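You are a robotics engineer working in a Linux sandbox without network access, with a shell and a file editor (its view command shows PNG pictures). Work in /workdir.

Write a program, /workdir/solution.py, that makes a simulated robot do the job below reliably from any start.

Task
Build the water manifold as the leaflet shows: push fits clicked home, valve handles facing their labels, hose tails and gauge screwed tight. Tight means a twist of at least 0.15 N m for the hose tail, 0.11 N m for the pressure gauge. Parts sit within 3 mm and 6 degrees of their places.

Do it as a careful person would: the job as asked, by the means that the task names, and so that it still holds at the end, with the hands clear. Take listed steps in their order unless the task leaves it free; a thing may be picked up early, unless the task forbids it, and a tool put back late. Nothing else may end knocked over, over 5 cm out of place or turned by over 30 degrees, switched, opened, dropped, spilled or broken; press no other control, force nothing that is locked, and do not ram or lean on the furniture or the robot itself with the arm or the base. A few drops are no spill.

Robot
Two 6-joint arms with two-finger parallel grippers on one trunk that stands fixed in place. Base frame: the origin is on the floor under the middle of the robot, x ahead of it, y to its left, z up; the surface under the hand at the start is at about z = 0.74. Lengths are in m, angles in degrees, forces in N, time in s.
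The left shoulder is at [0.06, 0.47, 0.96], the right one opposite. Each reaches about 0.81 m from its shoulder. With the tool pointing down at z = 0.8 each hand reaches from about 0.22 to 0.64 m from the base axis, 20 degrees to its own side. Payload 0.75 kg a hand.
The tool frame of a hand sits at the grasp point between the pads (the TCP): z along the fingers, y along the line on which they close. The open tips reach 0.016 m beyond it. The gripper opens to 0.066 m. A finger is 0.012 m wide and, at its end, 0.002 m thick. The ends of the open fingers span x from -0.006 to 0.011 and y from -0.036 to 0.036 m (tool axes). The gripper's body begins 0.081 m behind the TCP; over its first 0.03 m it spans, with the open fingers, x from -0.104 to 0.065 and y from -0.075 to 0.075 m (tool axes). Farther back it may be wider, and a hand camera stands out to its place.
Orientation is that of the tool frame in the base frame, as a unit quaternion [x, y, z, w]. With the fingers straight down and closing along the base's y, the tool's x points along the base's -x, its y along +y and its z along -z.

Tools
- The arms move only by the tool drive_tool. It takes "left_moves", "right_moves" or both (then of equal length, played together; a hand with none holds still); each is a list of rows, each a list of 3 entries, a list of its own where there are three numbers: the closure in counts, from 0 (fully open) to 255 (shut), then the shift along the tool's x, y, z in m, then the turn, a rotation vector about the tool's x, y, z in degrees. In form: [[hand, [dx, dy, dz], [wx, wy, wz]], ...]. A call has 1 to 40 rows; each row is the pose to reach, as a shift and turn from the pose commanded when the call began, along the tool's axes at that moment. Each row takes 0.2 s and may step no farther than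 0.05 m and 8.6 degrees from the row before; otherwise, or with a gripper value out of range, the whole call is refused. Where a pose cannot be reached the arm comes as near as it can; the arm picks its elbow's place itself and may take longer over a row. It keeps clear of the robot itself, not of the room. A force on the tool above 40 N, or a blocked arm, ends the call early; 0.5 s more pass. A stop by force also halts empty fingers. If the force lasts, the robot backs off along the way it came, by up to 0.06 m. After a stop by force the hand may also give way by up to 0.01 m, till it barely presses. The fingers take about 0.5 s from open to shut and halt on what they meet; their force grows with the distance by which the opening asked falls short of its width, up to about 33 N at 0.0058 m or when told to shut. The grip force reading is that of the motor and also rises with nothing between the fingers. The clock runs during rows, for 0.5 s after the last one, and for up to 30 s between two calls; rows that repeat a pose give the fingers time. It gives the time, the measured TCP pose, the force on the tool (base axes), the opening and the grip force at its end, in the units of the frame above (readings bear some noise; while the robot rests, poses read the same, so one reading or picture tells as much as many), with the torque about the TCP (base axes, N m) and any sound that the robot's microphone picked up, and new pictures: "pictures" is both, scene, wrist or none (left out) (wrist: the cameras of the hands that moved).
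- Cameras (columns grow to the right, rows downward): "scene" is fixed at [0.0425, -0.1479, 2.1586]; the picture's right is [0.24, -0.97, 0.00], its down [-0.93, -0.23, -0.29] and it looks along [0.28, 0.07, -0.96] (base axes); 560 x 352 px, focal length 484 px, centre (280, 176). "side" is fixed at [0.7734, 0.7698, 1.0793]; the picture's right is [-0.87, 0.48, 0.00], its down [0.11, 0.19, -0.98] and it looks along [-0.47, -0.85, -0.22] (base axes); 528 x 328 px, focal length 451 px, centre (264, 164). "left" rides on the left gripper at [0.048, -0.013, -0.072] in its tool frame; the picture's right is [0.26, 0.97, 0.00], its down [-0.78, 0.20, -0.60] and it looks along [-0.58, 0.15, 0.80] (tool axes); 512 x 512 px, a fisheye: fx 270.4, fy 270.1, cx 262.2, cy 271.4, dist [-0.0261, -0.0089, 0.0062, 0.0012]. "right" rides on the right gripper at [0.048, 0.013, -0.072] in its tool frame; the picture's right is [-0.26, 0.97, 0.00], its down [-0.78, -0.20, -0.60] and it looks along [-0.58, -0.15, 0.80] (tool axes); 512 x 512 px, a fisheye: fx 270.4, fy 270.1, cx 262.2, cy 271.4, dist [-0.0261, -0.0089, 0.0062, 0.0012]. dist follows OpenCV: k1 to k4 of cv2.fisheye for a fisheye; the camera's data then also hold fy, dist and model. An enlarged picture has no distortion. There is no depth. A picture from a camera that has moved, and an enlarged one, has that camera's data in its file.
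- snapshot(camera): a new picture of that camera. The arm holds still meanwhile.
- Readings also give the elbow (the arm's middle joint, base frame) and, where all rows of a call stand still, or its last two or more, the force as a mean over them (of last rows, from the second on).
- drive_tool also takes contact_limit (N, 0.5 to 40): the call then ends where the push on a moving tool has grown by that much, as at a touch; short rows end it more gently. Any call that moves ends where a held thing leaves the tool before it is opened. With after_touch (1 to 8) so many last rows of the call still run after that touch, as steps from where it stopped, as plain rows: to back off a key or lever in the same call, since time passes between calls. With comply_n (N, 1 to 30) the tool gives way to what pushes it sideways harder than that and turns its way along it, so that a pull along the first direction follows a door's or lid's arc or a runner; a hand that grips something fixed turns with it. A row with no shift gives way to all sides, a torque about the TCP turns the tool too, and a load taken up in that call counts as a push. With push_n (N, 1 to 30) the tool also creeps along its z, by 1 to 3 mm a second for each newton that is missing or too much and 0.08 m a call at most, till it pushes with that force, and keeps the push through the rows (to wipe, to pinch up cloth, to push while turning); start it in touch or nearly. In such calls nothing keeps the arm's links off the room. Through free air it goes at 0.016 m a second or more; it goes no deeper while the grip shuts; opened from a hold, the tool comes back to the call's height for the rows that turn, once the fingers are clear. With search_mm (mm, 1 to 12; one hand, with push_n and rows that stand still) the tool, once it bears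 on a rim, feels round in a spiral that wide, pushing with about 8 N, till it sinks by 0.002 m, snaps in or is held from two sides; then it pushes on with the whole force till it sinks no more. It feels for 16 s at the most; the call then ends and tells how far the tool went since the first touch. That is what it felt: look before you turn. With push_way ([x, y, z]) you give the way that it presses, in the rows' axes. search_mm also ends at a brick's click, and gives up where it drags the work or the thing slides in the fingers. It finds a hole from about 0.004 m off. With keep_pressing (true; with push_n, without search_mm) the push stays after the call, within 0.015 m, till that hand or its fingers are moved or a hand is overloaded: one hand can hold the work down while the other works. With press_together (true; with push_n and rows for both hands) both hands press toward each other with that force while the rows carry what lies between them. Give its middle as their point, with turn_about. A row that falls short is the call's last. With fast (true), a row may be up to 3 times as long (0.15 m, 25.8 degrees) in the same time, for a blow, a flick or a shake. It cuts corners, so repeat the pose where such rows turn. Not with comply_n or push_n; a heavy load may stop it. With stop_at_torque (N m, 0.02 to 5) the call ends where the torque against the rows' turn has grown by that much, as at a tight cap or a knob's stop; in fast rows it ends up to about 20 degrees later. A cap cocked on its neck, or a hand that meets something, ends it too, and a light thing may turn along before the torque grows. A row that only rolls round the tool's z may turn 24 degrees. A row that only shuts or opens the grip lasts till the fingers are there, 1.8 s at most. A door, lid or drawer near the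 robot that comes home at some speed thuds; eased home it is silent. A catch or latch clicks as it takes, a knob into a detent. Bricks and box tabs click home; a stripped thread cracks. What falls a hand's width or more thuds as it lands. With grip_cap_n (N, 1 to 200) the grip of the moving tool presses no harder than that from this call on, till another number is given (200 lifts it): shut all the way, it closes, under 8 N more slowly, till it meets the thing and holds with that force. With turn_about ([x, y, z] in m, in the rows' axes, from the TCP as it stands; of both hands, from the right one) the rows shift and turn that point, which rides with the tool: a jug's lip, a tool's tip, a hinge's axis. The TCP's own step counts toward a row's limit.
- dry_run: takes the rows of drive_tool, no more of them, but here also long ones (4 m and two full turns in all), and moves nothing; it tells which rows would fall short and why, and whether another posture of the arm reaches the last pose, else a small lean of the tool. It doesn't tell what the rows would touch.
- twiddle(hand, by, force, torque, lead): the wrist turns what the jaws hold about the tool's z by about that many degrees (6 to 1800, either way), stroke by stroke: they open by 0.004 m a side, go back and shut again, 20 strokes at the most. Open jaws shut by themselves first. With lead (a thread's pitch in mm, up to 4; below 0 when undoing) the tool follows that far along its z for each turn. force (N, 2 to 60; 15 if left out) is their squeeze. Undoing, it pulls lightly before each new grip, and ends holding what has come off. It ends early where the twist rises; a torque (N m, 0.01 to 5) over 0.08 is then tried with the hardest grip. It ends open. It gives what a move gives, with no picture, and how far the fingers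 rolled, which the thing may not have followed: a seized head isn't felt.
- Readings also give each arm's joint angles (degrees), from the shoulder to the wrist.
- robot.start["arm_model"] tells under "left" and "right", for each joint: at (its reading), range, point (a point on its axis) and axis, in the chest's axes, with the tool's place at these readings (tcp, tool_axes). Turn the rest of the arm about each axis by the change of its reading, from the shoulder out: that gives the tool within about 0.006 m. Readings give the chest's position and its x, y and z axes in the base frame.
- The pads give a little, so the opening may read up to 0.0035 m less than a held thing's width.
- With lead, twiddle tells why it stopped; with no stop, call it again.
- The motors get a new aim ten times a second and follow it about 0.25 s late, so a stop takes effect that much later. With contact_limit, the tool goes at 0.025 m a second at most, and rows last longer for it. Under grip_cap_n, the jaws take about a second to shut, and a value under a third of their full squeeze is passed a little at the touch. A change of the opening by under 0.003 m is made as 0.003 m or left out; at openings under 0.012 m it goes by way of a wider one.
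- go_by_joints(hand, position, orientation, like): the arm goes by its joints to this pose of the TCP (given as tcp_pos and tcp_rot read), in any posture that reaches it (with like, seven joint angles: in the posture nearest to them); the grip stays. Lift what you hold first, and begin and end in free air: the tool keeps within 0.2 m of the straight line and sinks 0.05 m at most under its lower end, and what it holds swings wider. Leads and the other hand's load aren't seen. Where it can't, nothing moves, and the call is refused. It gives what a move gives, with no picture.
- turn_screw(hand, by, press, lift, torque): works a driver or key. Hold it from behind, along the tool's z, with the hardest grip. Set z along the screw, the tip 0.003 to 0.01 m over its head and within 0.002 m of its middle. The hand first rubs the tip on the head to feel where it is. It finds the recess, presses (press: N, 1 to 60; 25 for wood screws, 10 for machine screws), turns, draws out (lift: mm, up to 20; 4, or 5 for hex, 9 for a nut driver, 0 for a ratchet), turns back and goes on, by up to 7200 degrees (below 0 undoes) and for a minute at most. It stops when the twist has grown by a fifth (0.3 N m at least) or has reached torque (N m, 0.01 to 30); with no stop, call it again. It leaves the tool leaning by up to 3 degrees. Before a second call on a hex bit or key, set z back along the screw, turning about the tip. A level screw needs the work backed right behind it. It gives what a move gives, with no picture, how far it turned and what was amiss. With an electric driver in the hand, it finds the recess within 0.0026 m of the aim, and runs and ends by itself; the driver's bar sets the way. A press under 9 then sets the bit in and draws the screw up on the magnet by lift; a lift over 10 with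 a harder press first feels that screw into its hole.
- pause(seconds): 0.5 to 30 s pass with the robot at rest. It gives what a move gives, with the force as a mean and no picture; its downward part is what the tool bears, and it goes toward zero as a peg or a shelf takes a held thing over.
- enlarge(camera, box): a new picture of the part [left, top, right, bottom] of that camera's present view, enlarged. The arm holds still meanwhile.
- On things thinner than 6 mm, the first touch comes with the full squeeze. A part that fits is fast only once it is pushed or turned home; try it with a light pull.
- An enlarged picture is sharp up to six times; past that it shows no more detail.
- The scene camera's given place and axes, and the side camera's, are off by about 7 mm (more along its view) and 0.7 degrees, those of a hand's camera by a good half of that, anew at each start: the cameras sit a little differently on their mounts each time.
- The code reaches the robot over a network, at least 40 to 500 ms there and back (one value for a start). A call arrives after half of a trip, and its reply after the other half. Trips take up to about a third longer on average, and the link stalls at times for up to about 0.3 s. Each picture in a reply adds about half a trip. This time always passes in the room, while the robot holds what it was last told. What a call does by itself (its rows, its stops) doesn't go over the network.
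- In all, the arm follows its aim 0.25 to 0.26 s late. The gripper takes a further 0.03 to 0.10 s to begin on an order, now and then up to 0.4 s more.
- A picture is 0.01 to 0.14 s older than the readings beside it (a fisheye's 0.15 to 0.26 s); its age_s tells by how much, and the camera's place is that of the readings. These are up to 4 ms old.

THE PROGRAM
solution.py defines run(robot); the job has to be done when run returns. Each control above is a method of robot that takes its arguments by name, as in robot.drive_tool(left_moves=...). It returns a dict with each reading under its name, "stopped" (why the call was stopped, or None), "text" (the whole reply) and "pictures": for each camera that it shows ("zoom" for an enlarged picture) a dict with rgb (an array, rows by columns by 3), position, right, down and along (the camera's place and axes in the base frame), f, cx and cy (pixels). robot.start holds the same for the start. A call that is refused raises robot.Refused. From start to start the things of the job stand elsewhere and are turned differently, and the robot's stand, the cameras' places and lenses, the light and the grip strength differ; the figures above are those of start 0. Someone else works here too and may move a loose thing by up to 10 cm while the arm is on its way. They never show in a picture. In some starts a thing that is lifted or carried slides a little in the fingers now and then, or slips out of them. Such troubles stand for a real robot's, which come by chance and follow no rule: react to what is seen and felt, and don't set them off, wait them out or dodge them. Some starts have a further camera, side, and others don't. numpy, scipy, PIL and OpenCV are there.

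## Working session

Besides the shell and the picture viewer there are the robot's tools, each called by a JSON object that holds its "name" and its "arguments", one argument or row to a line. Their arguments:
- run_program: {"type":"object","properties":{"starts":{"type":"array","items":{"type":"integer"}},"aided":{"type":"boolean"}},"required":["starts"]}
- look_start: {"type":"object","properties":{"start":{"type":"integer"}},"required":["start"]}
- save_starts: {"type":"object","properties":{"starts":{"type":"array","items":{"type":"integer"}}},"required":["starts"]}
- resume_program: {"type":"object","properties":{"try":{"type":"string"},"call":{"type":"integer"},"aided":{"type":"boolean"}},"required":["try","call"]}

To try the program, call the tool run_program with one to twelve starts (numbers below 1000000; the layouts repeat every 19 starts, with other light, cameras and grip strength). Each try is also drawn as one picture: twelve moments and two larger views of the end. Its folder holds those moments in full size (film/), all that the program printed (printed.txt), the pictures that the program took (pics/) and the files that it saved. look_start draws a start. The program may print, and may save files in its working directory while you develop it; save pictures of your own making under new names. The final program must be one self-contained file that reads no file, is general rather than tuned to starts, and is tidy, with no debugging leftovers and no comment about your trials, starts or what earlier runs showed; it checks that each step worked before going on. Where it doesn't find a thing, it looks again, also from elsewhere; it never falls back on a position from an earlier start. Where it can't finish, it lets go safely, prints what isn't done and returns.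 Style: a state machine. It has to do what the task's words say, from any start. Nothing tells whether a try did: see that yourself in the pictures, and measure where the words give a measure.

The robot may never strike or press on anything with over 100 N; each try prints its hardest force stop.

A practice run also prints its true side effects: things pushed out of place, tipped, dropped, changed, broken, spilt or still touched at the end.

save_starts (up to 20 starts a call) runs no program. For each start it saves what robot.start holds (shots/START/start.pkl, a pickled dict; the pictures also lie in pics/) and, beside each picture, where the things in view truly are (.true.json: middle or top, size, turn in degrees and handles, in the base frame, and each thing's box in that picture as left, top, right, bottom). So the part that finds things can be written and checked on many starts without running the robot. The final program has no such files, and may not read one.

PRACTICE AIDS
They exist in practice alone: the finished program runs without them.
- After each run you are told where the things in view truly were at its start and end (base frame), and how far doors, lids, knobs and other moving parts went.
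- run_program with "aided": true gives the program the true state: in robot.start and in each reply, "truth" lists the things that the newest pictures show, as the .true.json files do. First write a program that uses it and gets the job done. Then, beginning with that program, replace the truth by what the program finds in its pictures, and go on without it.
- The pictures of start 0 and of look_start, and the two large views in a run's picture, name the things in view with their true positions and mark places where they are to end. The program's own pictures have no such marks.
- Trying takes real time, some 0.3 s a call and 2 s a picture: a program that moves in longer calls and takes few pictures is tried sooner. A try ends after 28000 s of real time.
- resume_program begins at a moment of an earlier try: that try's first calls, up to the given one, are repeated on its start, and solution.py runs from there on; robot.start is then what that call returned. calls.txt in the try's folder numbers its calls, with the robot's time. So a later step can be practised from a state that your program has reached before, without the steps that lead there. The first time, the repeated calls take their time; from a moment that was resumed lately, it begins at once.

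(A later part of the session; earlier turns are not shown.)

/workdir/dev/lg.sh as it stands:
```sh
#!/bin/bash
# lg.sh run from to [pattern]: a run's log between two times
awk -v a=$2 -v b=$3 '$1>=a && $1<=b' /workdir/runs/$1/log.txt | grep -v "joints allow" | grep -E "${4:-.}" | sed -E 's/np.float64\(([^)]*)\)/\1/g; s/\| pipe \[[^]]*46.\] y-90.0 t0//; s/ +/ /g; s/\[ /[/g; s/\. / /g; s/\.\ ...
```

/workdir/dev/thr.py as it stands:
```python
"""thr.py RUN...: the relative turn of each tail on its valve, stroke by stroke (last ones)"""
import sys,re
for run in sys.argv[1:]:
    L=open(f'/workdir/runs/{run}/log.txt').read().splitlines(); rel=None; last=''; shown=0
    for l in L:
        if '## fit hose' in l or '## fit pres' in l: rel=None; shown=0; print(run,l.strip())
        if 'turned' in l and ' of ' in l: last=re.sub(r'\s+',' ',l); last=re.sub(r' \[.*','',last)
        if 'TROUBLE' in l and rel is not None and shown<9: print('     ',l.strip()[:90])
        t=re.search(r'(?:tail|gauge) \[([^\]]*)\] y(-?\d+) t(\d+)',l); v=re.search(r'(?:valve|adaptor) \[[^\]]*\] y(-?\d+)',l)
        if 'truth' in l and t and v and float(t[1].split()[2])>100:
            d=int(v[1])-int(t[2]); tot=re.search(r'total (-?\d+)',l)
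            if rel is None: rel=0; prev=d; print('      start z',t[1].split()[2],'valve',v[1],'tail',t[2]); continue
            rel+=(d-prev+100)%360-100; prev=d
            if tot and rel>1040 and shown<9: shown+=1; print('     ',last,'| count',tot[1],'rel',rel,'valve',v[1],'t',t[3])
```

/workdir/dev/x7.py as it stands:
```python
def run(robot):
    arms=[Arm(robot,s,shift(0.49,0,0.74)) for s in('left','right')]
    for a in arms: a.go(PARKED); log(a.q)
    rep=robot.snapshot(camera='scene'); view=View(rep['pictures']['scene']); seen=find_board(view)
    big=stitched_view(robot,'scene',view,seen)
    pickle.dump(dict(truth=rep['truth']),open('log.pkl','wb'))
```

```bash
cd /workdir && python dev/thr.py 024_start0 024_start2 024_start5 024_start6 2>&1 | cut -c1-150 | head -120
```

```text
024_start0 489.7 ## fit hose tail on the yellow valve
      start z 218. valve 3 tail 258
       619.2 turned -149.7 of -150.0 F9 False tz 0.03 0.07 Fz 1 3 | count 1050 rel 1052 valve 0 t 1
       630.5 turned -19.5 of -19.7 F9 False tz -0.05 0.05 Fz -0 6 | count 1070 rel 1071 valve -1 t 1
       652.1 turned -57.4 of -58.0 F28 False tz -0.10 0.03 Fz 15 11 | count 1127 rel 1128 valve -1 t 0
       662.1 turned -1.9 of -58.0 F28 True tz -0.02 -0.12 Fz 12 -0 | count 1129 rel 1129 valve -2 t 0
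       670.4 turned -2.1 of -20.0 F28 True tz -0.02 -0.01 Fz 20 1 | count 1131 rel 1129 valve -5 t 0
024_start0 712.1 ## fit hose tail on the blue valve
      start z 200. valve 1 tail 248
       865.7 turned -105.2 of -105.0 F9 False tz -0.13 0.08 Fz -0 2 | count 1053 rel 1051 valve -2 t 1
       875.5 turned -17.0 of -17.4 F9 False tz 0.05 0.12 Fz 3 3 | count 1070 rel 1068 valve -2 t 1
       891.7 turned -58.0 of -58.0 F28 False tz 0.03 0.08 Fz 13 17 | count 1128 rel 1126 valve -2 t 1
       913.8 turned -56.7 of -58.0 F28 False tz 0.08 0.21 Fz 23 19 | count 1184 rel 1131 valve -54 t 1
       934.4 turned -52.6 of -58.0 F28 True tz 0.06 0.08 Fz 13 3 | count 1237 rel 1130 valve 255 t 3
       950.5 turned -17.3 of -20.0 F28 False tz 0.03 0.35 Fz 22 12 | count 1254 rel 1130 valve 241 t 2
       972.3 turned -56.4 of -58.0 F28 False tz 0.13 0.28 Fz 18 19 | count 1311 rel 1131 valve 185 t 1
       982.7 turned -3.1 of -58.0 F28 True tz -0.02 -0.09 Fz 12 -1 | count 1314 rel 1130 valve 181 t 1
       993.7 turned -8.2 of -20.0 F28 True tz 0.02 -0.16 Fz 14 -0 | count 1322 rel 1130 valve 173 t 1
024_start0 1081.7 ## fit hose tail on the red valve
      start z 183. valve 3 tail 265
      1222.1 turned -125.0 of -124.9 F9 False tz 0.01 0.09 Fz -0 2 | count 1070 rel 1068 valve 0 t 1
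      1241.5 turned -57.8 of -58.0 F28 False tz 0.04 0.08 Fz 14 12 | count 1128 rel 1125 valve 0 t 1
      1262.8 turned -56.6 of -58.0 F28 False tz 0.09 0.23 Fz 16 14 | count 1184 rel 1129 valve -52 t 1
      1283.2 turned -57.2 of -58.0 F28 False tz 0.05 0.23 Fz 17 13 | count 1242 rel 1129 valve 251 t 1
      1301.8 turned -56.8 of -58.0 F28 False tz 0.12 0.24 Fz 15 14 | count 1298 rel 1129 valve 194 t 1
      1322.0 turned -56.5 of -58.0 F28 False tz 0.03 0.23 Fz 13 12 | count 1355 rel 1129 valve 138 t 1
      1334.4 turned -8.1 of -58.0 F28 True tz -0.03 -0.10 Fz 15 -4 | count 1363 rel 1129 valve 130 t 0
      1348.4 turned -18.3 of -20.0 F28 False tz 0.07 0.17 Fz 13 11 | count 1381 rel 1129 valve 112 t 0
      1368.2 turned -56.6 of -58.0 F28 False tz 0.12 0.16 Fz 14 11 | count 1438 rel 1129 valve 57 t 1
024_start2 542.2 ## fit hose tail on the yellow valve
      start z 218. valve 3 tail 185
       699.4 turned -125.8 of -125.5 F9 False tz -0.11 0.11 Fz -0 1 | count 1070 rel 1070 valve 1 t 1
       719.0 turned -57.8 of -58.0 F28 False tz 0.13 0.05 Fz 23 13 | count 1128 rel 1129 valve 1 t 3
       740.2 turned -56.2 of -58.0 F28 True tz -0.14 -0.03 Fz 12 3 | count 1184 rel 1145 valve -39 t 0
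       756.8 turned -18.6 of -20.0 F28 False tz 0.05 0.29 Fz 16 14 | count 1203 rel 1145 valve -58 t 0
       780.1 turned -56.8 of -58.0 F28 False tz -0.07 0.21 Fz 18 12 | count 1260 rel 1146 valve 252 t 1
       794.2 turned -17.2 of -58.0 F28 True tz -0.04 -0.18 Fz 14 -4 | count 1277 rel 1146 valve 235 t 0
       810.3 turned -18.4 of -20.0 F28 False tz -0.03 0.26 Fz 13 12 | count 1295 rel 1145 valve 216 t 0
       822.9 turned -15.7 of -58.0 F28 True tz -0.06 -0.16 Fz 17 -4 | count 1311 rel 1145 valve 202 t 1
       835.6 turned -8.3 of -20.0 F28 True tz -0.18 -0.15 Fz 16 0 | count 1319 rel 1145 valve 194 t 1
024_start2 918.9 ## fit hose tail on the blue valve
      start z 200. valve 2 tail 180
      1073.3 turned -110.5 of -110.0 F9 False tz -0.02 0.09 Fz -0 3 | count 1071 rel 1066 valve -2 t 1
      1095.0 turned -58.1 of -58.0 F28 False tz -0.06 0.04 Fz 21 13 | count 1129 rel 1125 valve -2 t 1
      1116.5 turned -57.1 of -58.0 F28 False tz 0.01 0.21 Fz 13 12 | count 1186 rel 1130 valve -55 t 1
      1138.3 turned -57.2 of -58.0 F28 False tz -0.08 0.21 Fz 14 12 | count 1243 rel 1129 valve 248 t 1
      1157.2 turned -57.3 of -58.0 F28 False tz 0.08 0.22 Fz 15 12 | count 1300 rel 1129 valve 191 t 1
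      1177.6 turned -57.1 of -58.0 F28 False tz 0.11 0.19 Fz 26 14 | count 1357 rel 1129 valve 134 t 0
      1198.8 turned -57.2 of -58.0 F28 False tz -0.03 0.19 Fz 10 11 | count 1414 rel 1129 valve 83 t 6
      1205.6 TROUBLE the fingers did not close on the hose tail
      1234.4 turned -57.0 of -58.0 F28 False tz 0.09 0.16 Fz 23 19 | count 1471 rel 1127 valve 49 t 2
      1240.2 TROUBLE its thread does not take
      1256.5 TROUBLE its thread does not take
024_start2 1274.6 ## fit hose tail on the red valve
      start z 183. valve 3 tail 262
      1411.3 turned -149.9 of -150.0 F9 False tz -0.08 0.06 Fz 1 1 | count 1049 rel 1050 valve 1 t 1
      1422.9 turned -21.0 of -21.1 F9 False tz 0.08 0.05 Fz 3 7 | count 1070 rel 1071 valve 1 t 1
      1445.2 turned -58.0 of -58.0 F28 False tz -0.04 0.03 Fz 18 14 | count 1128 rel 1129 valve 1 t 0
      1457.7 turned -18.5 of -58.0 F28 True tz 0.01 -0.01 Fz 10 2 | count 1146 rel 1143 valve -3 t 0
      1468.2 turned -5.9 of -20.0 F28 True tz -0.08 -0.03 Fz 19 3 | count 1152 rel 1144 valve -7 t 0
      1503.4 TROUBLE its thread does not take
      1519.0 TROUBLE its thread does not take
      1533.8 TROUBLE its thread does not take
      1549.7 TROUBLE its thread does not take
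      1565.8 TROUBLE its thread does not take
      1581.7 TROUBLE its thread does not take
      1598.2 TROUBLE its thread does not take
      1615.3 TROUBLE its thread does not take
      1631.0 TROUBLE its thread does not take
024_start6 655.2 ## fit hose tail on the yellow valve
      start z 223. valve 2 tail -23
      682.1 TROUBLE it does not sit in its place
      701.5 TROUBLE the hose tail is not where it was seen
      721.1 TROUBLE the hose tail is not where it was seen
      738.5 TROUBLE the hose tail is not where it was seen
      757.1 TROUBLE the hose tail is not where it was seen
      778.0 TROUBLE the hose tail is not where it was seen
024_start6 803.1 ## fit hose tail on the red valve
      start z 183. valve 2 tail -85
       941.5 turned -110.7 of -110.9 F9 False tz 0.01 0.03 Fz -0 4 | count 1070 rel 1069 valve 0 t 1
       964.4 turned -57.5 of -58.0 F28 False tz 0.01 0.06 Fz 17 19 | count 1127 rel 1127 valve 0 t 0
       976.0 turned -3.5 of -58.0 F28 True tz 0.02 -0.10 Fz 18 4 | count 1131 rel 1129 valve -2 t 0
       985.5 turned -0.1 of -20.0 F28 True tz 0.03 -0.07 Fz 14 3 | count 1131 rel 1129 valve -3 t 0
      992.4 TROUBLE it jams before it is home
      1030.6 turned -56.2 of -58.0 F28 False tz 0.03 0.24 Fz 24 15 | count 1187 rel 1129 valve -6 t 0
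      1051.7 turned -56.8 of -58.0 F28 False tz 0.05 0.22 Fz 10 16 | count 1244 rel 1130 valve -19 t 1
      1066.1 turned -14.2 of -58.0 F28 True tz 0.04 -0.05 Fz 8 3 | count 1258 rel 1130 valve -20 t 1
      1081.6 turned -18.5 of -20.0 F28 False tz -0.04 0.13 Fz 22 17 | count 1276 rel 1130 valve -21 t 0
      1100.2 turned -34.1 of -58.0 F28 True tz 0.01 -0.10 Fz 12 3 | count 1311 rel 1130 valve -35 t 0
024_start6 1282.0 ## fit hose tail on the yellow valve
      start z 218. valve 3 tail 210
      1464.5 turned -78.0 of -78.1 F9 False tz -0.00 0.07 Fz 4 5 | count 1070 rel 1065 valve -1 t 1
      1481.6 turned -21.3 of -58.0 F28 True tz -0.11 0.03 Fz 21 1 | count 1091 rel 1085 valve -2 t 1
      1496.0 turned -13.9 of -20.0 F28 True tz -0.04 -0.13 Fz 14 0 | count 1105 rel 1094 valve -7 t 1
      1511.7 turned -18.1 of -20.0 F28 False tz -0.06 0.23 Fz 12 12 | count 1123 rel 1094 valve -18 t 2
      1523.9 turned -10.2 of -58.0 F28 True tz -0.03 -0.19 Fz 6 0 | count 1133 rel 1094 valve -28 t 2
      1533.1 turned -0.8 of -20.0 F28 True tz -0.09 -0.02 Fz 10 3 | count 1134 rel 1094 valve -30 t 1
      1570.8 TROUBLE the hose tail is not where it was seen
024_start6 1598.0 ## fit hose tail on the blue valve
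      start z 200. valve 2 tail 48
      1749.2 turned -150.2 of -150.0 F9 False tz -0.09 0.05 Fz -0 -0 | count 1052 rel 1049 valve 0 t 1
      1762.1 turned -17.6 of -18.1 F9 False tz -0.00 0.09 Fz 1 5 | count 1070 rel 1067 valve 0 t 0
      1780.1 turned -57.6 of -58.0 F28 False tz 0.02 0.01 Fz 12 12 | count 1127 rel 1124 valve -1 t 0
      1800.7 turned -56.8 of -58.0 F28 False tz -0.06 0.22 Fz 9 13 | count 1184 rel 1143 valve -39 t 0
      1815.2 turned -10.4 of -58.0 F28 True tz -0.01 -0.08 Fz 13 -4 | count 1194 rel 1142 valve -49 t 2
      1824.5 turned -1.5 of -20.0 F28 True tz 0.02 -0.01 Fz 21 1 | count 1196 rel 1143 valve -50 t 0
      1865.3 TROUBLE its thread does not take
      1888.5 TROUBLE its thread does not take
      1908.5 TROUBLE its thread does not take
      1929.2 TROUBLE its thread does not take
      1951.3 TROUBLE its thread does not take
      1972.7 TROUBLE its thread does not take
      1994.5 TROUBLE its thread does not take
      2018.1 TROUBLE its thread does not take
      2040.6 TROUBLE its thread does not take
```

```bash
cd /workdir && ls runs/021_start2 runs/020_start2 | head -30; grep -n "def \|torque" dev/x7.py | head -60; grep -il "slip\|tz" runs/02[01]*/*.txt
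```

```text
runs/020_start2:
calls.pkl
calls.txt
film
film.png
fits.png
log.txt
pics
printed.txt
solution.py

runs/021_start2:
calls.pkl
calls.txt
film
film.png
fits.png
log.txt
pics
printed.txt
solution.py
1:def run(robot):
runs/020_start2/log.txt
runs/021_start2/log.txt
runs/021_start40/log.txt
```

```bash
cd /workdir && cat dev/x7.py | cut -c1-220; grep -i "tz\|slip" runs/021_start2/log.txt | cut -c1-170 | head -90
```

```text
def run(robot):
    arms=[Arm(robot,s,shift(0.49,0,0.74)) for s in('left','right')]
    for a in arms: a.go(PARKED); log(a.q)
    rep=robot.snapshot(camera='scene'); view=View(rep['pictures']['scene']); seen=find_board(view)
    big=stitched_view(robot,'scene',view,seen)
    pickle.dump(dict(truth=rep['truth']),open('log.pkl','wb'))
 118.8   truth  F2 lim None stop False got 100/101 tz 0.06 -0.17 Fz -2 2 q6 1.27 | pipe [ 11. 128.  89.] y164.0 t0 | valve [  3. 128. 130.] y-91.0 t0 | pipe [-1.  1. 46.]
 134.7   truth valve F2 lim 0.12 stop True got 5/30 tz 0.01 0.20 Fz -0 3 q6 25.12 | pipe [ 12. 127.  89.] y164.0 t0 | valve [  3. 126. 130.] y-86.0 t0 | pipe [ 0.  0. 46.
 147.1   truth valve F2 lim 0.15 stop True got -3/-30 tz 0.03 -0.16 Fz 4 0 q6 -27.08 | pipe [ 11. 128.  89.] y164.0 t0 | valve [  3. 128. 130.] y-89.0 t0 | pipe [-1.  0. 
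 161.4   truth valve F2 lim 0.18 stop False got -29/-30 tz 0.03 0.15 Fz 3 -3 q6 -1.29 | pipe [ 11. 128.  89.] y164.0 t0 | valve [  4. 132. 131.] y-118.0 t0 | pipe [-1.  0
 176.2   truth valve F22 lim 0.12 stop True got 2/30 tz 0.01 0.23 Fz 13 5 q6 28.42 | pipe [ 12. 128.  89.] y164.0 t0 | valve [  4. 131. 130.] y-116.0 t0 | pipe [ 0.  0. 4
 191.4   truth valve F22 lim 0.15 stop True got 2/30 tz -0.01 0.15 Fz 9 1 q6 27.83 | pipe [ 12. 127.  89.] y164.0 t0 | valve [  4. 130. 130.] y-114.0 t0 | pipe [ 0.  0. 4
 207.5   truth valve F22 lim 0.18 stop True got 3/30 tz 0.06 0.19 Fz 14 2 q6 26.89 | pipe [ 12. 127.  89.] y164.0 t0 | valve [  4. 130. 130.] y-111.0 t0 | pipe [ 0.  0. 4
 222.4   truth valve F22 lim 0.21 stop True got 4/30 tz 0.06 0.20 Fz 14 2 q6 25.66 | pipe [ 12. 127.  89.] y164.0 t0 | valve [  4. 129. 130.] y-107.0 t0 | pipe [ 0.  0. 4
 240.0   truth valve F22 lim 0.25 stop False got 28/30 tz 0.04 -0.24 Fz 11 11 q6 1.97 | pipe [ 11. 127.  89.] y164.0 t0 | valve [  3. 125. 131.] y-78.0 t1 | pipe [-1.  0.
 249.0   truth step -3 got -1.8 tz 0.14 Fz 2 q6 -1.46 | pipe [ 11. 127.  89.] y164.0 t0 | valve [  4. 126. 131.] y-80.0 t1 | pipe [-1.  0. 46.] y-90.0 t0
 250.3   truth step -6 got -5.1 tz 0.17 Fz -1 q6 -1.13 | pipe [ 12. 127.  89.] y164.0 t0 | valve [  4. 126. 131.] y-83.0 t1 | pipe [ 0.  0. 46.] y-90.0 t0
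 251.6   truth step -9 got -8.2 tz 0.17 Fz -3 q6 -1.06 | pipe [ 12. 127.  89.] y164.0 t0 | valve [  4. 126. 131.] y-86.0 t1 | pipe [ 0.  0. 46.] y-90.0 t0
 252.9   truth step -12 got -11.1 tz 0.18 Fz -2 q6 -1.10 | pipe [ 12. 127.  89.] y164.0 t0 | valve [  4. 127. 131.] y-89.0 t1 | pipe [ 0.  0. 46.] y-90.0 t0
 254.2   truth step -15 got -14.0 tz 0.16 Fz -3 q6 -1.14 | pipe [ 12. 127.  89.] y164.0 t0 | valve [  4. 127. 131.] y-92.0 t1 | pipe [ 0.  0. 46.] y-90.0 t0
 255.6   truth step -18 got -17.1 tz 0.12 Fz -2 q6 -1.13 | pipe [ 11. 128.  89.] y164.0 t0 | valve [  3. 128. 131.] y-95.0 t1 | pipe [-1.  0. 46.] y-90.0 t0
 256.9   truth step -21 got -20.4 tz 0.17 Fz 1 q6 -0.83 | pipe [ 11. 128.  89.] y164.0 t0 | valve [  3. 129. 131.] y-98.0 t1 | pipe [-1.  1. 46.] y-90.0 t0
 258.2   truth step -24 got -23.0 tz 0.12 Fz 0 q6 -1.20 | pipe [ 12. 128.  89.] y164.0 t0 | valve [  4. 129. 131.] y-101.0 t1 | pipe [ 0.  0. 46.] y-90.0 t0
 259.5   truth step -27 got -26.1 tz 0.13 Fz 1 q6 -1.09 | pipe [ 12. 128.  89.] y164.0 t0 | valve [  4. 129. 131.] y-104.0 t1 | pipe [ 0.  0. 46.] y-90.0 t0
 260.8   truth step -30 got -29.2 tz 0.10 Fz -5 q6 -0.92 | pipe [ 12. 128.  90.] y164.0 t0 | valve [  4. 130. 131.] y-107.0 t1 | pipe [ 0.  0. 46.] y-90.0 t0
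 264.8   truth  F2 lim None stop False got -29/-30 tz -0.00 0.10 Fz 8 -5 q6 -0.92 | pipe [ 12. 128.  89.] y164.0 t0 | valve [  4. 130. 131.] y-107.0 t1 | pipe [ 0.  0. 46
 278.9   truth  F2 lim None stop False got 15/16 tz 0.01 -0.18 Fz -1 1 q6 1.51 | pipe [ 11. 127.  89.] y164.0 t0 | valve [  3. 127. 131.] y-92.0 t1 | pipe [-1.  0. 46.] y
 396.6   truth total 0 F3 lim None stop False got -120/-120 tz 0.02 0.03 Fz -1 -0 q6 -0.28 | washer [ 13. 126. 161.] y-78.0 t1 | valve [  4. 127. 131.] y-93.0 t1 | tail [
 414.4   truth total 120 F3 lim None stop False got -120/-120 tz -0.06 -0.01 Fz -0 1 q6 -0.36 | washer [ 11. 128. 161.] y-76.0 t1 | valve [  3. 128. 130.] y-93.0 t1 | tai
 434.1   truth total 240 F3 lim None stop False got -150/-150 tz 0.06 0.03 Fz -0 -1 q6 -0.01 | washer [ 13. 130. 161.] y-77.0 t2 | valve [  4. 129. 131.] y-94.0 t2 | tail
 453.1   truth total 390 F3 lim None stop False got -135/-135 tz -0.01 0.09 Fz 0 0 q6 -0.24 | washer [ 11. 127. 161.] y-78.0 t1 | valve [  3. 128. 131.] y-95.0 t1 | tail 
 471.7   truth total 524 F3 lim None stop False got -135/-135 tz 0.03 0.07 Fz -0 -0 q6 -0.12 | washer [ 11. 129. 161.] y-78.0 t1 | valve [  3. 129. 130.] y-96.0 t1 | tail
 489.1   truth total 659 F3 lim None stop False got -135/-135 tz 0.02 0.03 Fz 4 -2 q6 -0.35 | washer [ 11. 128. 161.] y-79.0 t0 | valve [  3. 128. 130.] y-96.0 t0 | tail 
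 506.7   truth total 794 F3 lim None stop False got -135/-135 tz -0.03 0.09 Fz 2 2 q6 -0.34 | washer [ 11. 128. 161.] y-79.0 t0 | valve [  3. 128. 130.] y-96.0 t0 | tail 
 523.3   truth total 929 F3 lim None stop False got -121/-121 tz -0.01 0.05 Fz 1 -4 q6 -0.27 | washer [ 11. 128. 161.] y-79.0 t0 | valve [  3. 128. 130.] y-96.0 t0 | tail
 534.1   truth step -5 got -5.3 tz 0.07 Fz 3 q6 0.21 | washer [ 12. 128. 161.] y-79.0 t1 | valve [  3. 128. 130.] y-96.0 t1 | tail [ 12. 128. 177.] y133.0 t1 | pipe [-1. 
 535.5   truth step -10 got -10.1 tz 0.02 Fz 4 q6 -0.02 | washer [ 12. 128. 161.] y-79.0 t0 | valve [  3. 128. 130.] y-96.0 t0 | tail [ 12. 128. 177.] y128.0 t0 | pipe [-
 536.8   truth step -15 got -14.8 tz 0.06 Fz 3 q6 -0.45 | washer [ 12. 128. 161.] y-79.0 t0 | valve [  3. 128. 130.] y-96.0 t0 | tail [ 12. 128. 177.] y123.0 t0 | pipe [-
 538.1   truth step -20 got -20.0 tz 0.01 Fz 3 q6 -0.25 | washer [ 12. 128. 161.] y-79.0 t0 | valve [  3. 128. 130.] y-96.0 t0 | tail [ 12. 128. 177.] y118.0 t0 | pipe [-
 539.4   truth step -25 got -25.0 tz 0.03 Fz 2 q6 -0.44 | washer [ 12. 127. 161.] y-79.0 t0 | valve [  3. 128. 130.] y-96.0 t0 | tail [ 12. 127. 177.] y113.0 t0 | pipe [-
 540.7   truth step -30 got -29.9 tz 0.09 Fz 2 q6 -0.35 | washer [ 12. 127. 161.] y-79.0 t0 | valve [  3. 128. 130.] y-96.0 t0 | tail [ 12. 127. 177.] y109.0 t0 | pipe [-
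 542.0   truth step -35 got -34.9 tz 0.02 Fz 3 q6 -0.46 | washer [ 12. 128. 161.] y-79.0 t0 | valve [  3. 128. 130.] y-96.0 t0 | tail [ 12. 127. 177.] y104.0 t0 | pipe [-
 543.3   truth step -40 got -40.0 tz 0.02 Fz 2 q6 -0.06 | washer [ 12. 127. 161.] y-79.0 t0 | valve [  3. 128. 130.] y-96.0 t0 | tail [ 12. 127. 177.] y99.0 t0 | pipe [-1
 544.6   truth step -45 got -45.2 tz 0.01 Fz 3 q6 0.03 | washer [ 12. 127. 161.] y-79.0 t0 | valve [  3. 128. 130.] y-96.0 t0 | tail [ 12. 127. 177.] y94.0 t0 | pipe [-1.
 545.9   truth step -50 got -49.7 tz 0.04 Fz 1 q6 -0.71 | washer [ 11. 127. 161.] y-79.0 t0 | valve [  3. 128. 130.] y-96.0 t0 | tail [ 12. 127. 177.] y89.0 t0 | pipe [-1
 547.2   truth step -55 got -55.0 tz 0.03 Fz 4 q6 -0.27 | washer [ 12. 127. 161.] y-79.0 t0 | valve [  3. 128. 130.] y-96.0 t0 | tail [ 12. 127. 177.] y84.0 t0 | pipe [-1
 548.5   truth step -60 got -59.9 tz 0.05 Fz 1 q6 -0.45 | washer [ 12. 127. 161.] y-79.0 t0 | valve [  3. 128. 130.] y-96.0 t0 | tail [ 12. 127. 177.] y79.0 t0 | pipe [-1
 549.8   truth step -65 got -64.8 tz 0.02 Fz -0 q6 -0.57 | washer [ 12. 127. 161.] y-79.0 t0 | valve [  3. 128. 130.] y-96.0 t0 | tail [ 12. 127. 177.] y75.0 t0 | pipe [-
 551.1   truth step -70 got -70.3 tz 0.05 Fz 1 q6 0.15 | washer [ 11. 127. 161.] y-79.0 t0 | valve [  3. 128. 130.] y-96.0 t0 | tail [ 11. 127. 177.] y69.0 t0 | pipe [-1.
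 552.4   truth step -75 got -74.5 tz 0.05 Fz 0 q6 -0.77 | washer [ 11. 128. 161.] y-79.0 t0 | valve [  3. 128. 130.] y-96.0 t0 | tail [ 11. 128. 177.] y65.0 t0 | pipe [-1
 553.7   truth step -80 got -79.2 tz 0.18 Fz 0 q6 -1.20 | washer [ 11. 128. 161.] y-80.0 t0 | valve [  3. 129. 130.] y-97.0 t0 | tail [ 11. 128. 177.] y62.0 t0 | pipe [-1
 555.1   truth step -85 got -84.8 tz 0.09 Fz 0 q6 -0.58 | washer [ 11. 128. 161.] y-82.0 t0 | valve [  3. 129. 130.] y-99.0 t0 | tail [ 11. 127. 177.] y57.0 t0 | pipe [-1
 556.4   truth step -90 got -89.5 tz 0.16 Fz -0 q6 -0.81 | washer [ 11. 128. 161.] y-85.0 t0 | valve [  3. 129. 130.] y-102.0 t0 | tail [ 11. 128. 177.] y53.0 t0 | pipe [
 557.7   truth step -95 got -94.7 tz 0.06 Fz 0 q6 -0.41 | washer [ 11. 128. 161.] y-86.0 t1 | valve [  3. 130. 130.] y-103.0 t1 | tail [ 11. 128. 177.] y48.0 t1 | pipe [-
 559.0   truth step -100 got -99.7 tz 0.08 Fz 0 q6 -0.45 | washer [ 11. 128. 161.] y-86.0 t0 | valve [  3. 129. 130.] y-103.0 t0 | tail [ 11. 128. 177.] y43.0 t0 | pipe [
 560.3   truth step -105 got -105.1 tz 0.04 Fz 0 q6 -0.11 | washer [ 11. 128. 161.] y-86.0 t0 | valve [  3. 129. 130.] y-103.0 t0 | tail [ 11. 128. 177.] y37.0 t0 | pipe 
 564.4   truth  F3 lim None stop False got -105/-105 tz 0.04 0.04 Fz -0 0 q6 -0.11 | washer [ 11. 128. 161.] y-86.0 t0 | valve [  3. 130. 130.] y-103.0 t0 | tail [ 11. 12
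 577.8   truth step -5 got -4.9 tz 0.06 Fz 12 q6 -0.11 | washer [ 12. 129. 161.] y-86.0 t1 | valve [  3. 130. 130.] y-103.0 t1 | tail [ 12. 129. 177.] y33.0 t1 | pipe [-1
 579.1   truth step -10 got -9.0 tz 0.20 Fz 12 q6 -1.34 | washer [ 11. 129. 161.] y-90.0 t1 | valve [  3. 131. 130.] y-107.0 t1 | tail [ 11. 129. 177.] y29.0 t1 | pipe [-
 580.4   truth step -15 got -14.1 tz 0.23 Fz 13 q6 -1.16 | washer [ 11. 129. 161.] y-95.0 t1 | valve [  4. 131. 130.] y-112.0 t1 | tail [ 11. 129. 177.] y24.0 t1 | pipe [
 581.7   truth step -20 got -19.1 tz 0.19 Fz 16 q6 -1.17 | washer [ 12. 128. 161.] y-100.0 t0 | valve [  4. 132. 130.] y-117.0 t0 | tail [ 12. 128. 177.] y19.0 t0 | pipe 
 583.0   truth step -25 got -23.9 tz 0.21 Fz 14 q6 -1.27 | washer [ 11. 129. 161.] y-105.0 t0 | valve [  4. 133. 130.] y-121.0 t0 | tail [ 11. 129. 177.] y15.0 t0 | pipe 
 584.3   truth step -30 got -28.8 tz 0.22 Fz 14 q6 -1.45 | washer [ 11. 129. 161.] y-110.0 t0 | valve [  5. 133. 130.] y-126.0 t0 | tail [ 11. 128. 177.] y10.0 t0 | pipe 
 588.4   truth  F22 lim None stop False got -29/-30 tz -0.06 0.22 Fz 16 14 q6 -1.45 | washer [ 11. 128. 161.] y-110.0 t0 | valve [  5. 133. 130.] y-126.0 t0 | tail [ 11. 
 595.9   truth step 5 got 4.7 tz -0.05 Fz -3 q6 0.39 | washer [ 11. 129. 161.] y-106.0 t1 | valve [  4. 133. 130.] y-123.0 t1 | tail [ 10. 129. 177.] y14.0 t1 | pipe [-1.
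 597.2   truth step 10 got 9.8 tz -0.05 Fz 1 q6 0.24 | washer [ 11. 129. 161.] y-103.0 t1 | valve [  4. 132. 130.] y-119.0 t1 | tail [ 10. 129. 177.] y19.0 t1 | pipe [-1.
 598.5   truth step 15 got 14.6 tz 0.00 Fz -5 q6 0.63 | washer [ 11. 129. 161.] y-99.0 t1 | valve [  4. 132. 131.] y-116.0 t1 | tail [ 10. 129. 177.] y24.0 t1 | pipe [-1.
 599.8   truth step 20 got 20.0 tz -0.05 Fz 0 q6 0.20 | washer [ 11. 128. 161.] y-99.0 t1 | valve [  4. 132. 131.] y-116.0 t1 | tail [ 10. 128. 177.] y29.0 t1 | pipe [-1.
 601.1   truth step 25 got 25.0 tz -0.02 Fz 1 q6 0.06 | washer [ 10. 128. 161.] y-99.0 t1 | valve [  3. 132. 130.] y-116.0 t1 | tail [ 10. 128. 177.] y34.0 t1 | pipe [-1.
 602.4   truth step 30 got 30.0 tz 0.03 Fz 1 q6 0.02 | washer [ 10. 128. 161.] y-99.0 t1 | valve [  3. 132. 130.] y-116.0 t1 | tail [ 10. 128. 177.] y40.0 t1 | pipe [-1. 
 603.7   truth step 35 got 34.8 tz -0.02 Fz 1 q6 0.38 | washer [ 10. 128. 161.] y-99.0 t1 | valve [  4. 132. 130.] y-116.0 t1 | tail [ 10. 128. 177.] y44.0 t1 | pipe [-1.
 605.0   truth step 40 got 40.1 tz 0.00 Fz 0 q6 0.06 | washer [ 10. 128. 161.] y-99.0 t1 | valve [  3. 132. 130.] y-116.0 t1 | tail [ 10. 128. 177.] y50.0 t1 | pipe [-1. 
 606.3   truth step 45 got 44.9 tz -0.01 Fz 2 q6 0.33 | washer [ 11. 128. 161.] y-99.0 t1 | valve [  4. 132. 130.] y-116.0 t1 | tail [ 10. 128. 177.] y54.0 t1 | pipe [-1.
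 607.6   truth step 50 got 49.9 tz 0.00 Fz 2 q6 0.35 | washer [ 11. 128. 161.] y-99.0 t1 | valve [  4. 131. 130.] y-115.0 t1 | tail [ 11. 128. 177.] y59.0 t1 | pipe [-1. 
 608.9   truth step 55 got 54.9 tz -0.06 Fz 2 q6 0.29 | washer [ 11. 128. 161.] y-99.0 t1 | valve [  4. 131. 130.] y-115.0 t1 | tail [ 10. 128. 177.] y64.0 t1 | pipe [-1.
 610.2   truth step 60 got 60.0 tz -0.05 Fz 1 q6 0.26 | washer [ 11. 128. 161.] y-98.0 t1 | valve [  4. 132. 130.] y-115.0 t1 | tail [ 10. 128. 177.] y69.0 t1 | pipe [-1.
 614.2   truth  F3 lim None stop False got 60/60 tz -0.03 -0.05 Fz 5 1 q6 0.26 | washer [ 11. 128. 161.] y-99.0 t1 | valve [  4. 132. 130.] y-115.0 t1 | tail [ 10. 128. 1
```

```bash
cd /workdir && for r in 024_start0 024_start2 024_start6; do echo $r; grep -E "total (10[4-9][0-9]|11[0-9][0-9]|12[0-4][0-9])" runs/$r/log.txt | sed -E 's/\| pipe[^|]*//g; s/mine.*//; s/ +/ /g' | cut -c1-190; done; bash dev/lg.sh 024_start6 1270 1345 "truth|##|TROUBLE|leg" 200
```

```text
024_start0
 626.7 truth total 1050 | washer [ 13. -44. 196.] y154 t1 | tail [ 12. -44. 212.] y-77 t1 | valve [ 4. -43. 166.] y0 t1 
 634.2 truth total 1070 | washer [ 13. -42. 196.] y153 t1 | tail [ 12. -42. 212.] y263 t1 | valve [ 4. -42. 166.] y-1 t1 
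 656.5 truth total 1127 | washer [ 13. -42. 196.] y153 t0 | tail [ 12. -42. 212.] y206 t0 | valve [ 3. -42. 165.] y-1 t0 
 664.1 truth total 1129 | washer [ 13. -42. 196.] y151 t0 | tail [ 12. -42. 212.] y204 t0 | valve [ 4. -42. 165.] y-2 t0 
 672.4 truth total 1131 | washer [ 13. -43. 196.] y149 t0 | tail [ 12. -43. 212.] y201 t0 | valve [ 4. -42. 165.] y-5 t0 
 871.7 truth total 1053 | washer [ 12. 43. 178.] y181 t1 | tail [ 11. 43. 194.] y-86 t1 | valve [ 4. 43. 147.] y-2 t1 
 878.7 truth total 1070 | washer [ 12. 41. 178.] y179 t1 | tail [ 11. 41. 194.] y257 t1 | valve [ 3. 42. 147.] y-2 t1 
 896.3 truth total 1128 | washer [ 12. 43. 178.] y178 t1 | tail [ 11. 43. 194.] y199 t1 | valve [ 3. 43. 147.] y-2 t1 
 918.3 truth total 1184 | washer [ 12. 41. 178.] y127 t1 | tail [ 12. 42. 194.] y142 t1 | valve [ 7. 49. 148.] y-54 t1 
 938.0 truth total 1237 | washer [ 9. 44. 178.] y76 t3 | tail [ 9. 45. 194.] y92 t3 | valve [ 13. 51. 148.] y255 t3 
1228.8 truth total 1070 | washer [ 11. 128. 161.] y208 t1 | valve [ 3. 128. 130.] y0 t1 | tail [ 11. 128. 177.] y-86 t1 
1245.9 truth total 1128 | washer [ 11. 128. 161.] y208 t1 | valve [ 3. 127. 130.] y0 t1 | tail [ 11. 128. 177.] y217 t1 
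1267.1 truth total 1184 | washer [ 11. 127. 161.] y156 t1 | valve [ 6. 134. 130.] y-52 t1 | tail [ 11. 128. 177.] y161 t1 
1287.6 truth total 1242 | washer [ 11. 128. 161.] y99 t1 | valve [ 14. 135. 130.] y251 t1 | tail [ 11. 128. 177.] y104 t1 
024_start2
 706.2 truth total 1070 | washer [ 13. -43. 196.] y155 t1 | tail [ 12. -44. 212.] y193 t1 | valve [ 4. -43. 165.] y1 t1 
 723.9 truth total 1128 | washer [ 10. -44. 196.] y156 t3 | tail [ 10. -45. 212.] y134 t3 | valve [ 3. -43. 166.] y1 t3 
 743.9 truth total 1184 | washer [ 12. -42. 196.] y116 t0 | tail [ 12. -42. 212.] y78 t0 | valve [ 6. -38. 165.] y-39 t0 
 760.1 truth total 1203 | washer [ 11. -42. 196.] y97 t0 | tail [ 11. -43. 212.] y59 t0 | valve [ 7. -36. 165.] y-58 t0 
1079.4 truth total 1071 | washer [ 12. 42. 178.] y192 t1 | tail [ 11. 42. 194.] y190 t1 | valve [ 3. 42. 147.] y-2 t1 
1099.4 truth total 1129 | washer [ 12. 42. 178.] y192 t1 | tail [ 11. 43. 194.] y131 t1 | valve [ 3. 43. 147.] y-2 t1 
1121.2 truth total 1186 | washer [ 11. 43. 178.] y138 t1 | tail [ 11. 43. 194.] y73 t1 | valve [ 7. 49. 147.] y-55 t1 
1142.8 truth total 1243 | washer [ 11. 43. 178.] y82 t1 | tail [ 11. 43. 194.] y17 t1 | valve [ 15. 50. 147.] y248 t1 
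1418.8 truth total 1049 | washer [ 10. 128. 161.] y145 t1 | valve [ 3. 128. 130.] y1 t1 | tail [ 11. 128. 178.] y-70 t1 
1426.4 truth total 1070 | washer [ 10. 128. 161.] y145 t1 | valve [ 3. 128. 130.] y1 t1 | tail [ 11. 128. 177.] y269 t1 
1449.7 truth total 1128 | washer [ 11. 128. 161.] y145 t0 | valve [ 3. 127. 130.] y1 t0 | tail [ 12. 128. 177.] y211 t0 
1460.2 truth total 1146 | washer [ 11. 128. 161.] y141 t0 | valve [ 4. 128. 130.] y-3 t0 | tail [ 12. 127. 177.] y193 t0 
1470.3 truth total 1152 | washer [ 10. 128. 161.] y136 t0 | valve [ 3. 129. 130.] y-7 t0 | tail [ 11. 128. 177.] y188 t0 
024_start6
 948.3 truth total 1070 | washer [ 11. 127. 161.] y201 t1 | valve [ 3. 127. 130.] y0 t1 | tail [ 11. 127. 177.] y-76 t1 
 969.2 truth total 1127 | washer [ 11. 128. 161.] y201 t0 | valve [ 4. 128. 130.] y0 t0 | tail [ 12. 128. 177.] y226 t0 
 978.4 truth total 1131 | washer [ 11. 128. 161.] y199 t0 | valve [ 4. 128. 130.] y-2 t0 | tail [ 12. 128. 177.] y222 t0 
 988.0 truth total 1131 | washer [ 11. 128. 161.] y198 t0 | valve [ 4. 128. 130.] y-3 t0 | tail [ 12. 128. 177.] y221 t0 
1035.6 truth total 1187 | washer [ 11. 128. 161.] y195 t0 | valve [ 4. 128. 130.] y-6 t0 | tail [ 12. 128. 177.] y218 t0 
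1056.8 truth total 1244 | washer [ 11. 128. 161.] y182 t1 | valve [ 4. 130. 130.] y-19 t1 | tail [ 12. 127. 177.] y204 t1 
1470.1 truth total 1070 | tail [ 11. -43. 212.] y221 t1 | valve [ 4. -42. 165.] y-1 t1 
1484.4 truth total 1091 | tail [ 12. -41. 212.] y200 t1 | valve [ 4. -42. 165.] y-2 t1 
1498.8 truth total 1105 | tail [ 12. -41. 212.] y186 t1 | valve [ 4. -41. 165.] y-7 t1 
1515.5 truth total 1123 | tail [ 10. -40. 212.] y175 t2 | valve [ 4. -39. 165.] y-18 t2 
1526.6 truth total 1133 | tail [ 11. -41. 212.] y165 t2 | valve [ 4. -38. 165.] y-28 t2 
1535.5 truth total 1134 | tail [ 11. -41. 212.] y163 t1 | valve [ 5. -38. 165.] y-30 t1 
1757.2 truth total 1052 | washer [ 11. 43. 178.] y82 t1 | valve [ 4. 43. 147.] y0 t1 | tail [ 11. 43. 195.] y77 t1 
1766.0 truth total 1070 | washer [ 12. 42. 178.] y83 t0 | valve [ 4. 43. 147.] y0 t0 | tail [ 12. 42. 194.] y59 t0 
1785.1 truth total 1127 | washer [ 12. 42. 178.] y83 t0 | valve [ 4. 43. 147.] y-1 t0 | tail [ 12. 43. 194.] y1 t0 
1805.7 truth total 1184 | washer [ 12. 42. 178.] y45 t0 | valve [ 6. 48. 147.] y-39 t0 | tail [ 12. 43. 194.] y-56 t0 
1817.6 truth total 1194 | washer [ 10. 43. 178.] y35 t2 | valve [ 6. 49. 147.] y-49 t2 | tail [ 11. 44. 194.] y-65 t2 
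1826.9 truth total 1196 | washer [ 12. 43. 178.] y33 t0 | valve [ 7. 49. 147.] y-50 t0 | tail [ 12. 43. 194.] y-67 t0 
1275.0 truth | tail [-162 237 27] y-40 t111 mine [-161 237 29]
1282.0 ## fit hose tail on the yellow valve
1305.6 ## check_fit hose tail on the yellow valve
1305.6 truth | tail [12 -43 218] y210 t1 | valve [4 -43 165] y3 t1 mine [12 -42 218]
1305.6 ## secure hose tail on the yellow valve
1305.6 ## screw hose tail on the yellow valve
1329.3 truth total 90 | tail [11 -41 217] y121 t1 | valve [3 -42 165] y2 t1 mine [12 -42 217]
1342.5 truth total 180 | tail [11 -41 217] y31 t2 | valve [4 -43 166] y2 t2 mine [12 -42 217]
```

```bash
cd /workdir && ls runs/024_start0 runs/024_start2 runs/024_start6 | tr '\n' ' '; echo; bash dev/lg.sh 024_start0 485 712 "##|stroke|turned|total|standing" 150 | tail -32; grep -nE "^ *[0-9]+" runs/024_start0/calls.txt | awk '$0~/ 6[2-6][0-9]\./' | head -40 | cut -c1-140; cat dev/world.py
```

```text
runs/024_start0: calls.pkl calls.txt ck0.pkl ck1.pkl ck10.pkl ck11.pkl ck12.pkl ck2.pkl ck3.pkl ck4.pkl ck5.pkl ck6.pkl ck7.pkl ck8.pkl ck9.pkl film film.png fits.png log.txt pics printed.txt solution.py trouble1418.pkl trouble1434.pkl trouble1452.pkl trouble1466.pkl trouble1484.pkl trouble1501.pkl trouble1518.pkl trouble1535.pkl trouble1551.pkl trouble1570.pkl trouble1587.pkl trouble1604.pkl  runs/024_start2: calls.pkl calls.txt ck0.pkl ck1.pkl ck10.pkl ck11.pkl ck12.pkl ck2.pkl ck3.pkl ck4.pkl ck5.pkl ck6.pkl ck7.pkl ck8.pkl ck9.pkl film film.png fits.png log.txt pics printed.txt solution.py trouble1206.pkl trouble1240.pkl trouble1256.pkl trouble1503.pkl trouble1519.pkl trouble1534.pkl trouble1550.pkl trouble1566.pkl trouble1582.pkl trouble1598.pkl trouble1615.pkl trouble1631.pkl trouble402.pkl  runs/024_start6: calls.pkl calls.txt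 ck0.pkl ck1.pkl ck10.pkl ck11.pkl ck12.pkl ck2.pkl ck3.pkl ck4.pkl ck5.pkl ck6.pkl ck7.pkl ck8.pkl ck9.pkl film film.png fits.png log.txt pics printed.txt solution.py trouble1236.pkl trouble1258.pkl trouble1571.pkl trouble1865.pkl trouble1888.pkl trouble1908.pkl trouble1929.pkl trouble1951.pkl trouble1973.pkl trouble1994.pkl trouble2018.pkl trouble2041.pkl trouble592.pkl trouble682.pkl trouble702.pkl trouble721.pkl trouble738.pkl trouble757.pkl trouble778.pkl trouble992.pkl 
 510.1 ## screw hose tail on the yellow valve
 519.4 stroke right width 0.036000000000000004 angle -150.0
 526.0 turned -150.6 of -150.0 F9 False tz 0.07 0.07 Fz 4 -0 [0.8 0 -2.7] [-0.3 -0.2 -0 ] 0.0344
 533.2 truth total 151 | washer [12 -42 196] y156 t0 | tail [12 -42 217] y107 t0 | valve [4 -42 165] y3 t0 mine [12 -42 217]
 540.9 turned -149.8 of -150.0 F9 False tz 0.06 0.08 Fz 2 2 [1.7 1.2 -1.1] [0.1 -0.3 0 ] 0.034
 548.3 truth total 300 | washer [13 -43 196] y156 t1 | tail [12 -44 216] y-44 t1 | valve [4 -43 166] y2 t1 mine [12 -42 216]
 556.0 turned -150.5 of -150.0 F9 False tz 0.00 0.08 Fz 0 2 [0.2 2.2 -1.5] [-0.2 -0 -0 ] 0.034
 563.4 truth total 451 | washer [12 -42 196] y155 t1 | tail [11 -42 215] y165 t1 | valve [4 -42 165] y2 t1 mine [12 -42 216]
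 573.4 turned -149.7 of -150.0 F9 False tz -0.01 0.10 Fz -0 1 [1.6 1.7 -1.4] [0.1 -0.4 0 ] 0.034
 580.9 truth total 601 | washer [13 -44 196] y155 t1 | tail [12 -44 215] y14 t1 | valve [4 -43 166] y1 t1 mine [12 -42 215]
 588.9 turned -150.2 of -150.0 F9 False tz -0.09 0.09 Fz 0 2 [1.6 2.7 -0.5] [-0.1 -0.5 -0 ] 0.0336
 596.3 truth total 751 | washer [12 -44 196] y154 t1 | tail [11 -43 214] y223 t1 | valve [4 -43 165] y0 t1 mine [12 -42 214]
 603.8 turned -149.9 of -150.0 F9 False tz 0.09 0.09 Fz 1 3 [0.7 2.1 -0.4] [0.1 -0.5 0 ] 0.0336
 611.2 truth total 901 | washer [12 -44 196] y153 t1 | tail [12 -43 213] y73 t1 | valve [4 -43 166] y0 t1 mine [12 -42 213]
 619.2 turned -149.7 of -150.0 F9 False tz 0.03 0.07 Fz 1 3 [1.1 2.2 -0.2] [0.2 -0.4 0 ] 0.034
 626.7 truth total 1050 | washer [13 -44 196] y154 t1 | tail [12 -44 212] y-77 t1 | valve [4 -43 166] y0 t1 mine [12 -42 212]
 630.5 turned -19.5 of -19.7 F9 False tz -0.05 0.05 Fz -0 6 [0.7 -0 0.4] [-0.2 -0.2 -0 ] 0.034
 634.2 truth total 1070 | washer [13 -42 196] y153 t1 | tail [12 -42 212] y263 t1 | valve [4 -42 166] y-1 t1 mine [12 -42 212]
 652.1 turned -57.4 of -58.0 F28 False tz -0.10 0.03 Fz 15 11 [1.2 -1.3 -1.8] [-0.3 -0.4 -0 ] 0.0348
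 656.5 truth total 1127 | washer [13 -42 196] y153 t0 | tail [12 -42 212] y206 t0 | valve [3 -42 165] y-1 t0 mine [12 -42 212]
 662.1 turned -1.9 of -58.0 F28 True tz -0.02 -0.12 Fz 12 -0 [-0.2 -0.9 1 ] [-0.3 -0.8 -0 ] 0.0348
 664.1 truth total 1129 | washer [13 -42 196] y151 t0 | tail [12 -42 212] y204 t0 | valve [4 -42 165] y-2 t0 mine [12 -42 212]
 670.4 turned -2.1 of -20.0 F28 True tz -0.02 -0.01 Fz 20 1 [-0.2 -1.1 1.7] [-0 -0.9 -0 ] 0.0348
 672.4 truth total 1131 | washer [13 -43 196] y149 t0 | tail [12 -43 212] y201 t0 | valve [4 -42 165] y-5 t0 mine [12 -42 212]
 676.1 standing hose tail 0.58 0.53 [0 0.1 1.4] [1.3 0.2 2 ] 3.74
 676.1 ## check_tight hose tail on the yellow valve
 681.9 standing yellow valve 0.69 0.18 [0.3 -0.1 -0.4] [-0.1 0.4 -6 ] 0.16
 689.6 stroke right width 0.039 angle 6.0
 691.6 turned 5.7 of 6.0 F2 False tz -0.15 -0.25 Fz 2 -1 [0.8 0.9 0.2] [0.3 0 0 ] 0.0356
 696.4 standing yellow valve 0.61 -0.15 [1.4 0.2 -0.1] [0.6 -0.6 -0.8] 0.17
 696.4 ## choose hose tail on the yellow valve
 696.4 ## pick hose tail on the blue valve
401:401 620.0 s drive_tool
402:402 621.2 s drive_tool
403:403 626.7 s drive_tool
404:404 627.5 s drive_tool
405:405 628.7 s drive_tool
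406:406 630.5 s drive_tool
407:407 631.4 s drive_tool
408:408 632.6 s drive_tool
409:409 634.2 s drive_tool
410:410 635.1 s drive_tool
411:411 636.8 s drive_tool
412:412 637.8 s drive_tool
413:413 638.8 s drive_tool
414:414 652.1 s drive_tool
415:415 652.9 s drive_tool
416:416 654.1 s drive_tool
417:417 656.5 s drive_tool
418:418 657.5 s drive_tool
419:419 658.7 s drive_tool
420:420 659.7 s drive_tool
421:421 660.7 s drive_tool
422:422 662.1 s drive_tool
423:423 663.4 s drive_tool
424:424 664.1 s drive_tool
425:425 665.0 s drive_tool
426:426 666.2 s drive_tool
427:427 667.2 s drive_tool
428:428 668.2 s drive_tool
from truth import *
import t18,sol
sol.log=lambda *a:None
WORLDS=pickle.load(open('/workdir/dev/worlds.pkl','rb')); OWN={k.name:k for k in KINDS}
def leaflet_blocks(L): return [box((0,30),(-215,215),(-10,305)).moved(L)]
PL={}
def world(s):
    w=WORLDS[s]; arms=[Arm(t18.fake(s),side,w['B']) for side in('left','right')]
    plan=PL.setdefault(0,None) or Planner(arms); PL[0]=plan; plan.arms=arms; plan.leaflet=leaflet_blocks(w['L']); plan.parts=[Part(OWN[n],T) for n,T in w['parts']]
    for a in arms: a.q=PARKED.copy()
    return arms,plan
def dumped(path):
    d=pickle.load(open(path if path.startswith('/') else '/workdir/runs/'+path,'rb')); arms,plan=world(0)
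    for a,(side,q,board,offsets,opening,mount) in zip(arms,d['arms']): a.q,a.board,a.offsets,a.opening,a.mount=q,board,offsets,opening,mount
    plan.leaflet=[Block(f,h) for f,h in d['leaflet']]; plan.parts=[]
    for n,T,st in d['parts']: p=Part(OWN[n],T); p.state=st; plan.parts.append(p)
    return arms,plan,d
SLOTS=[x for st in leaflet_steps() for x in st]
```

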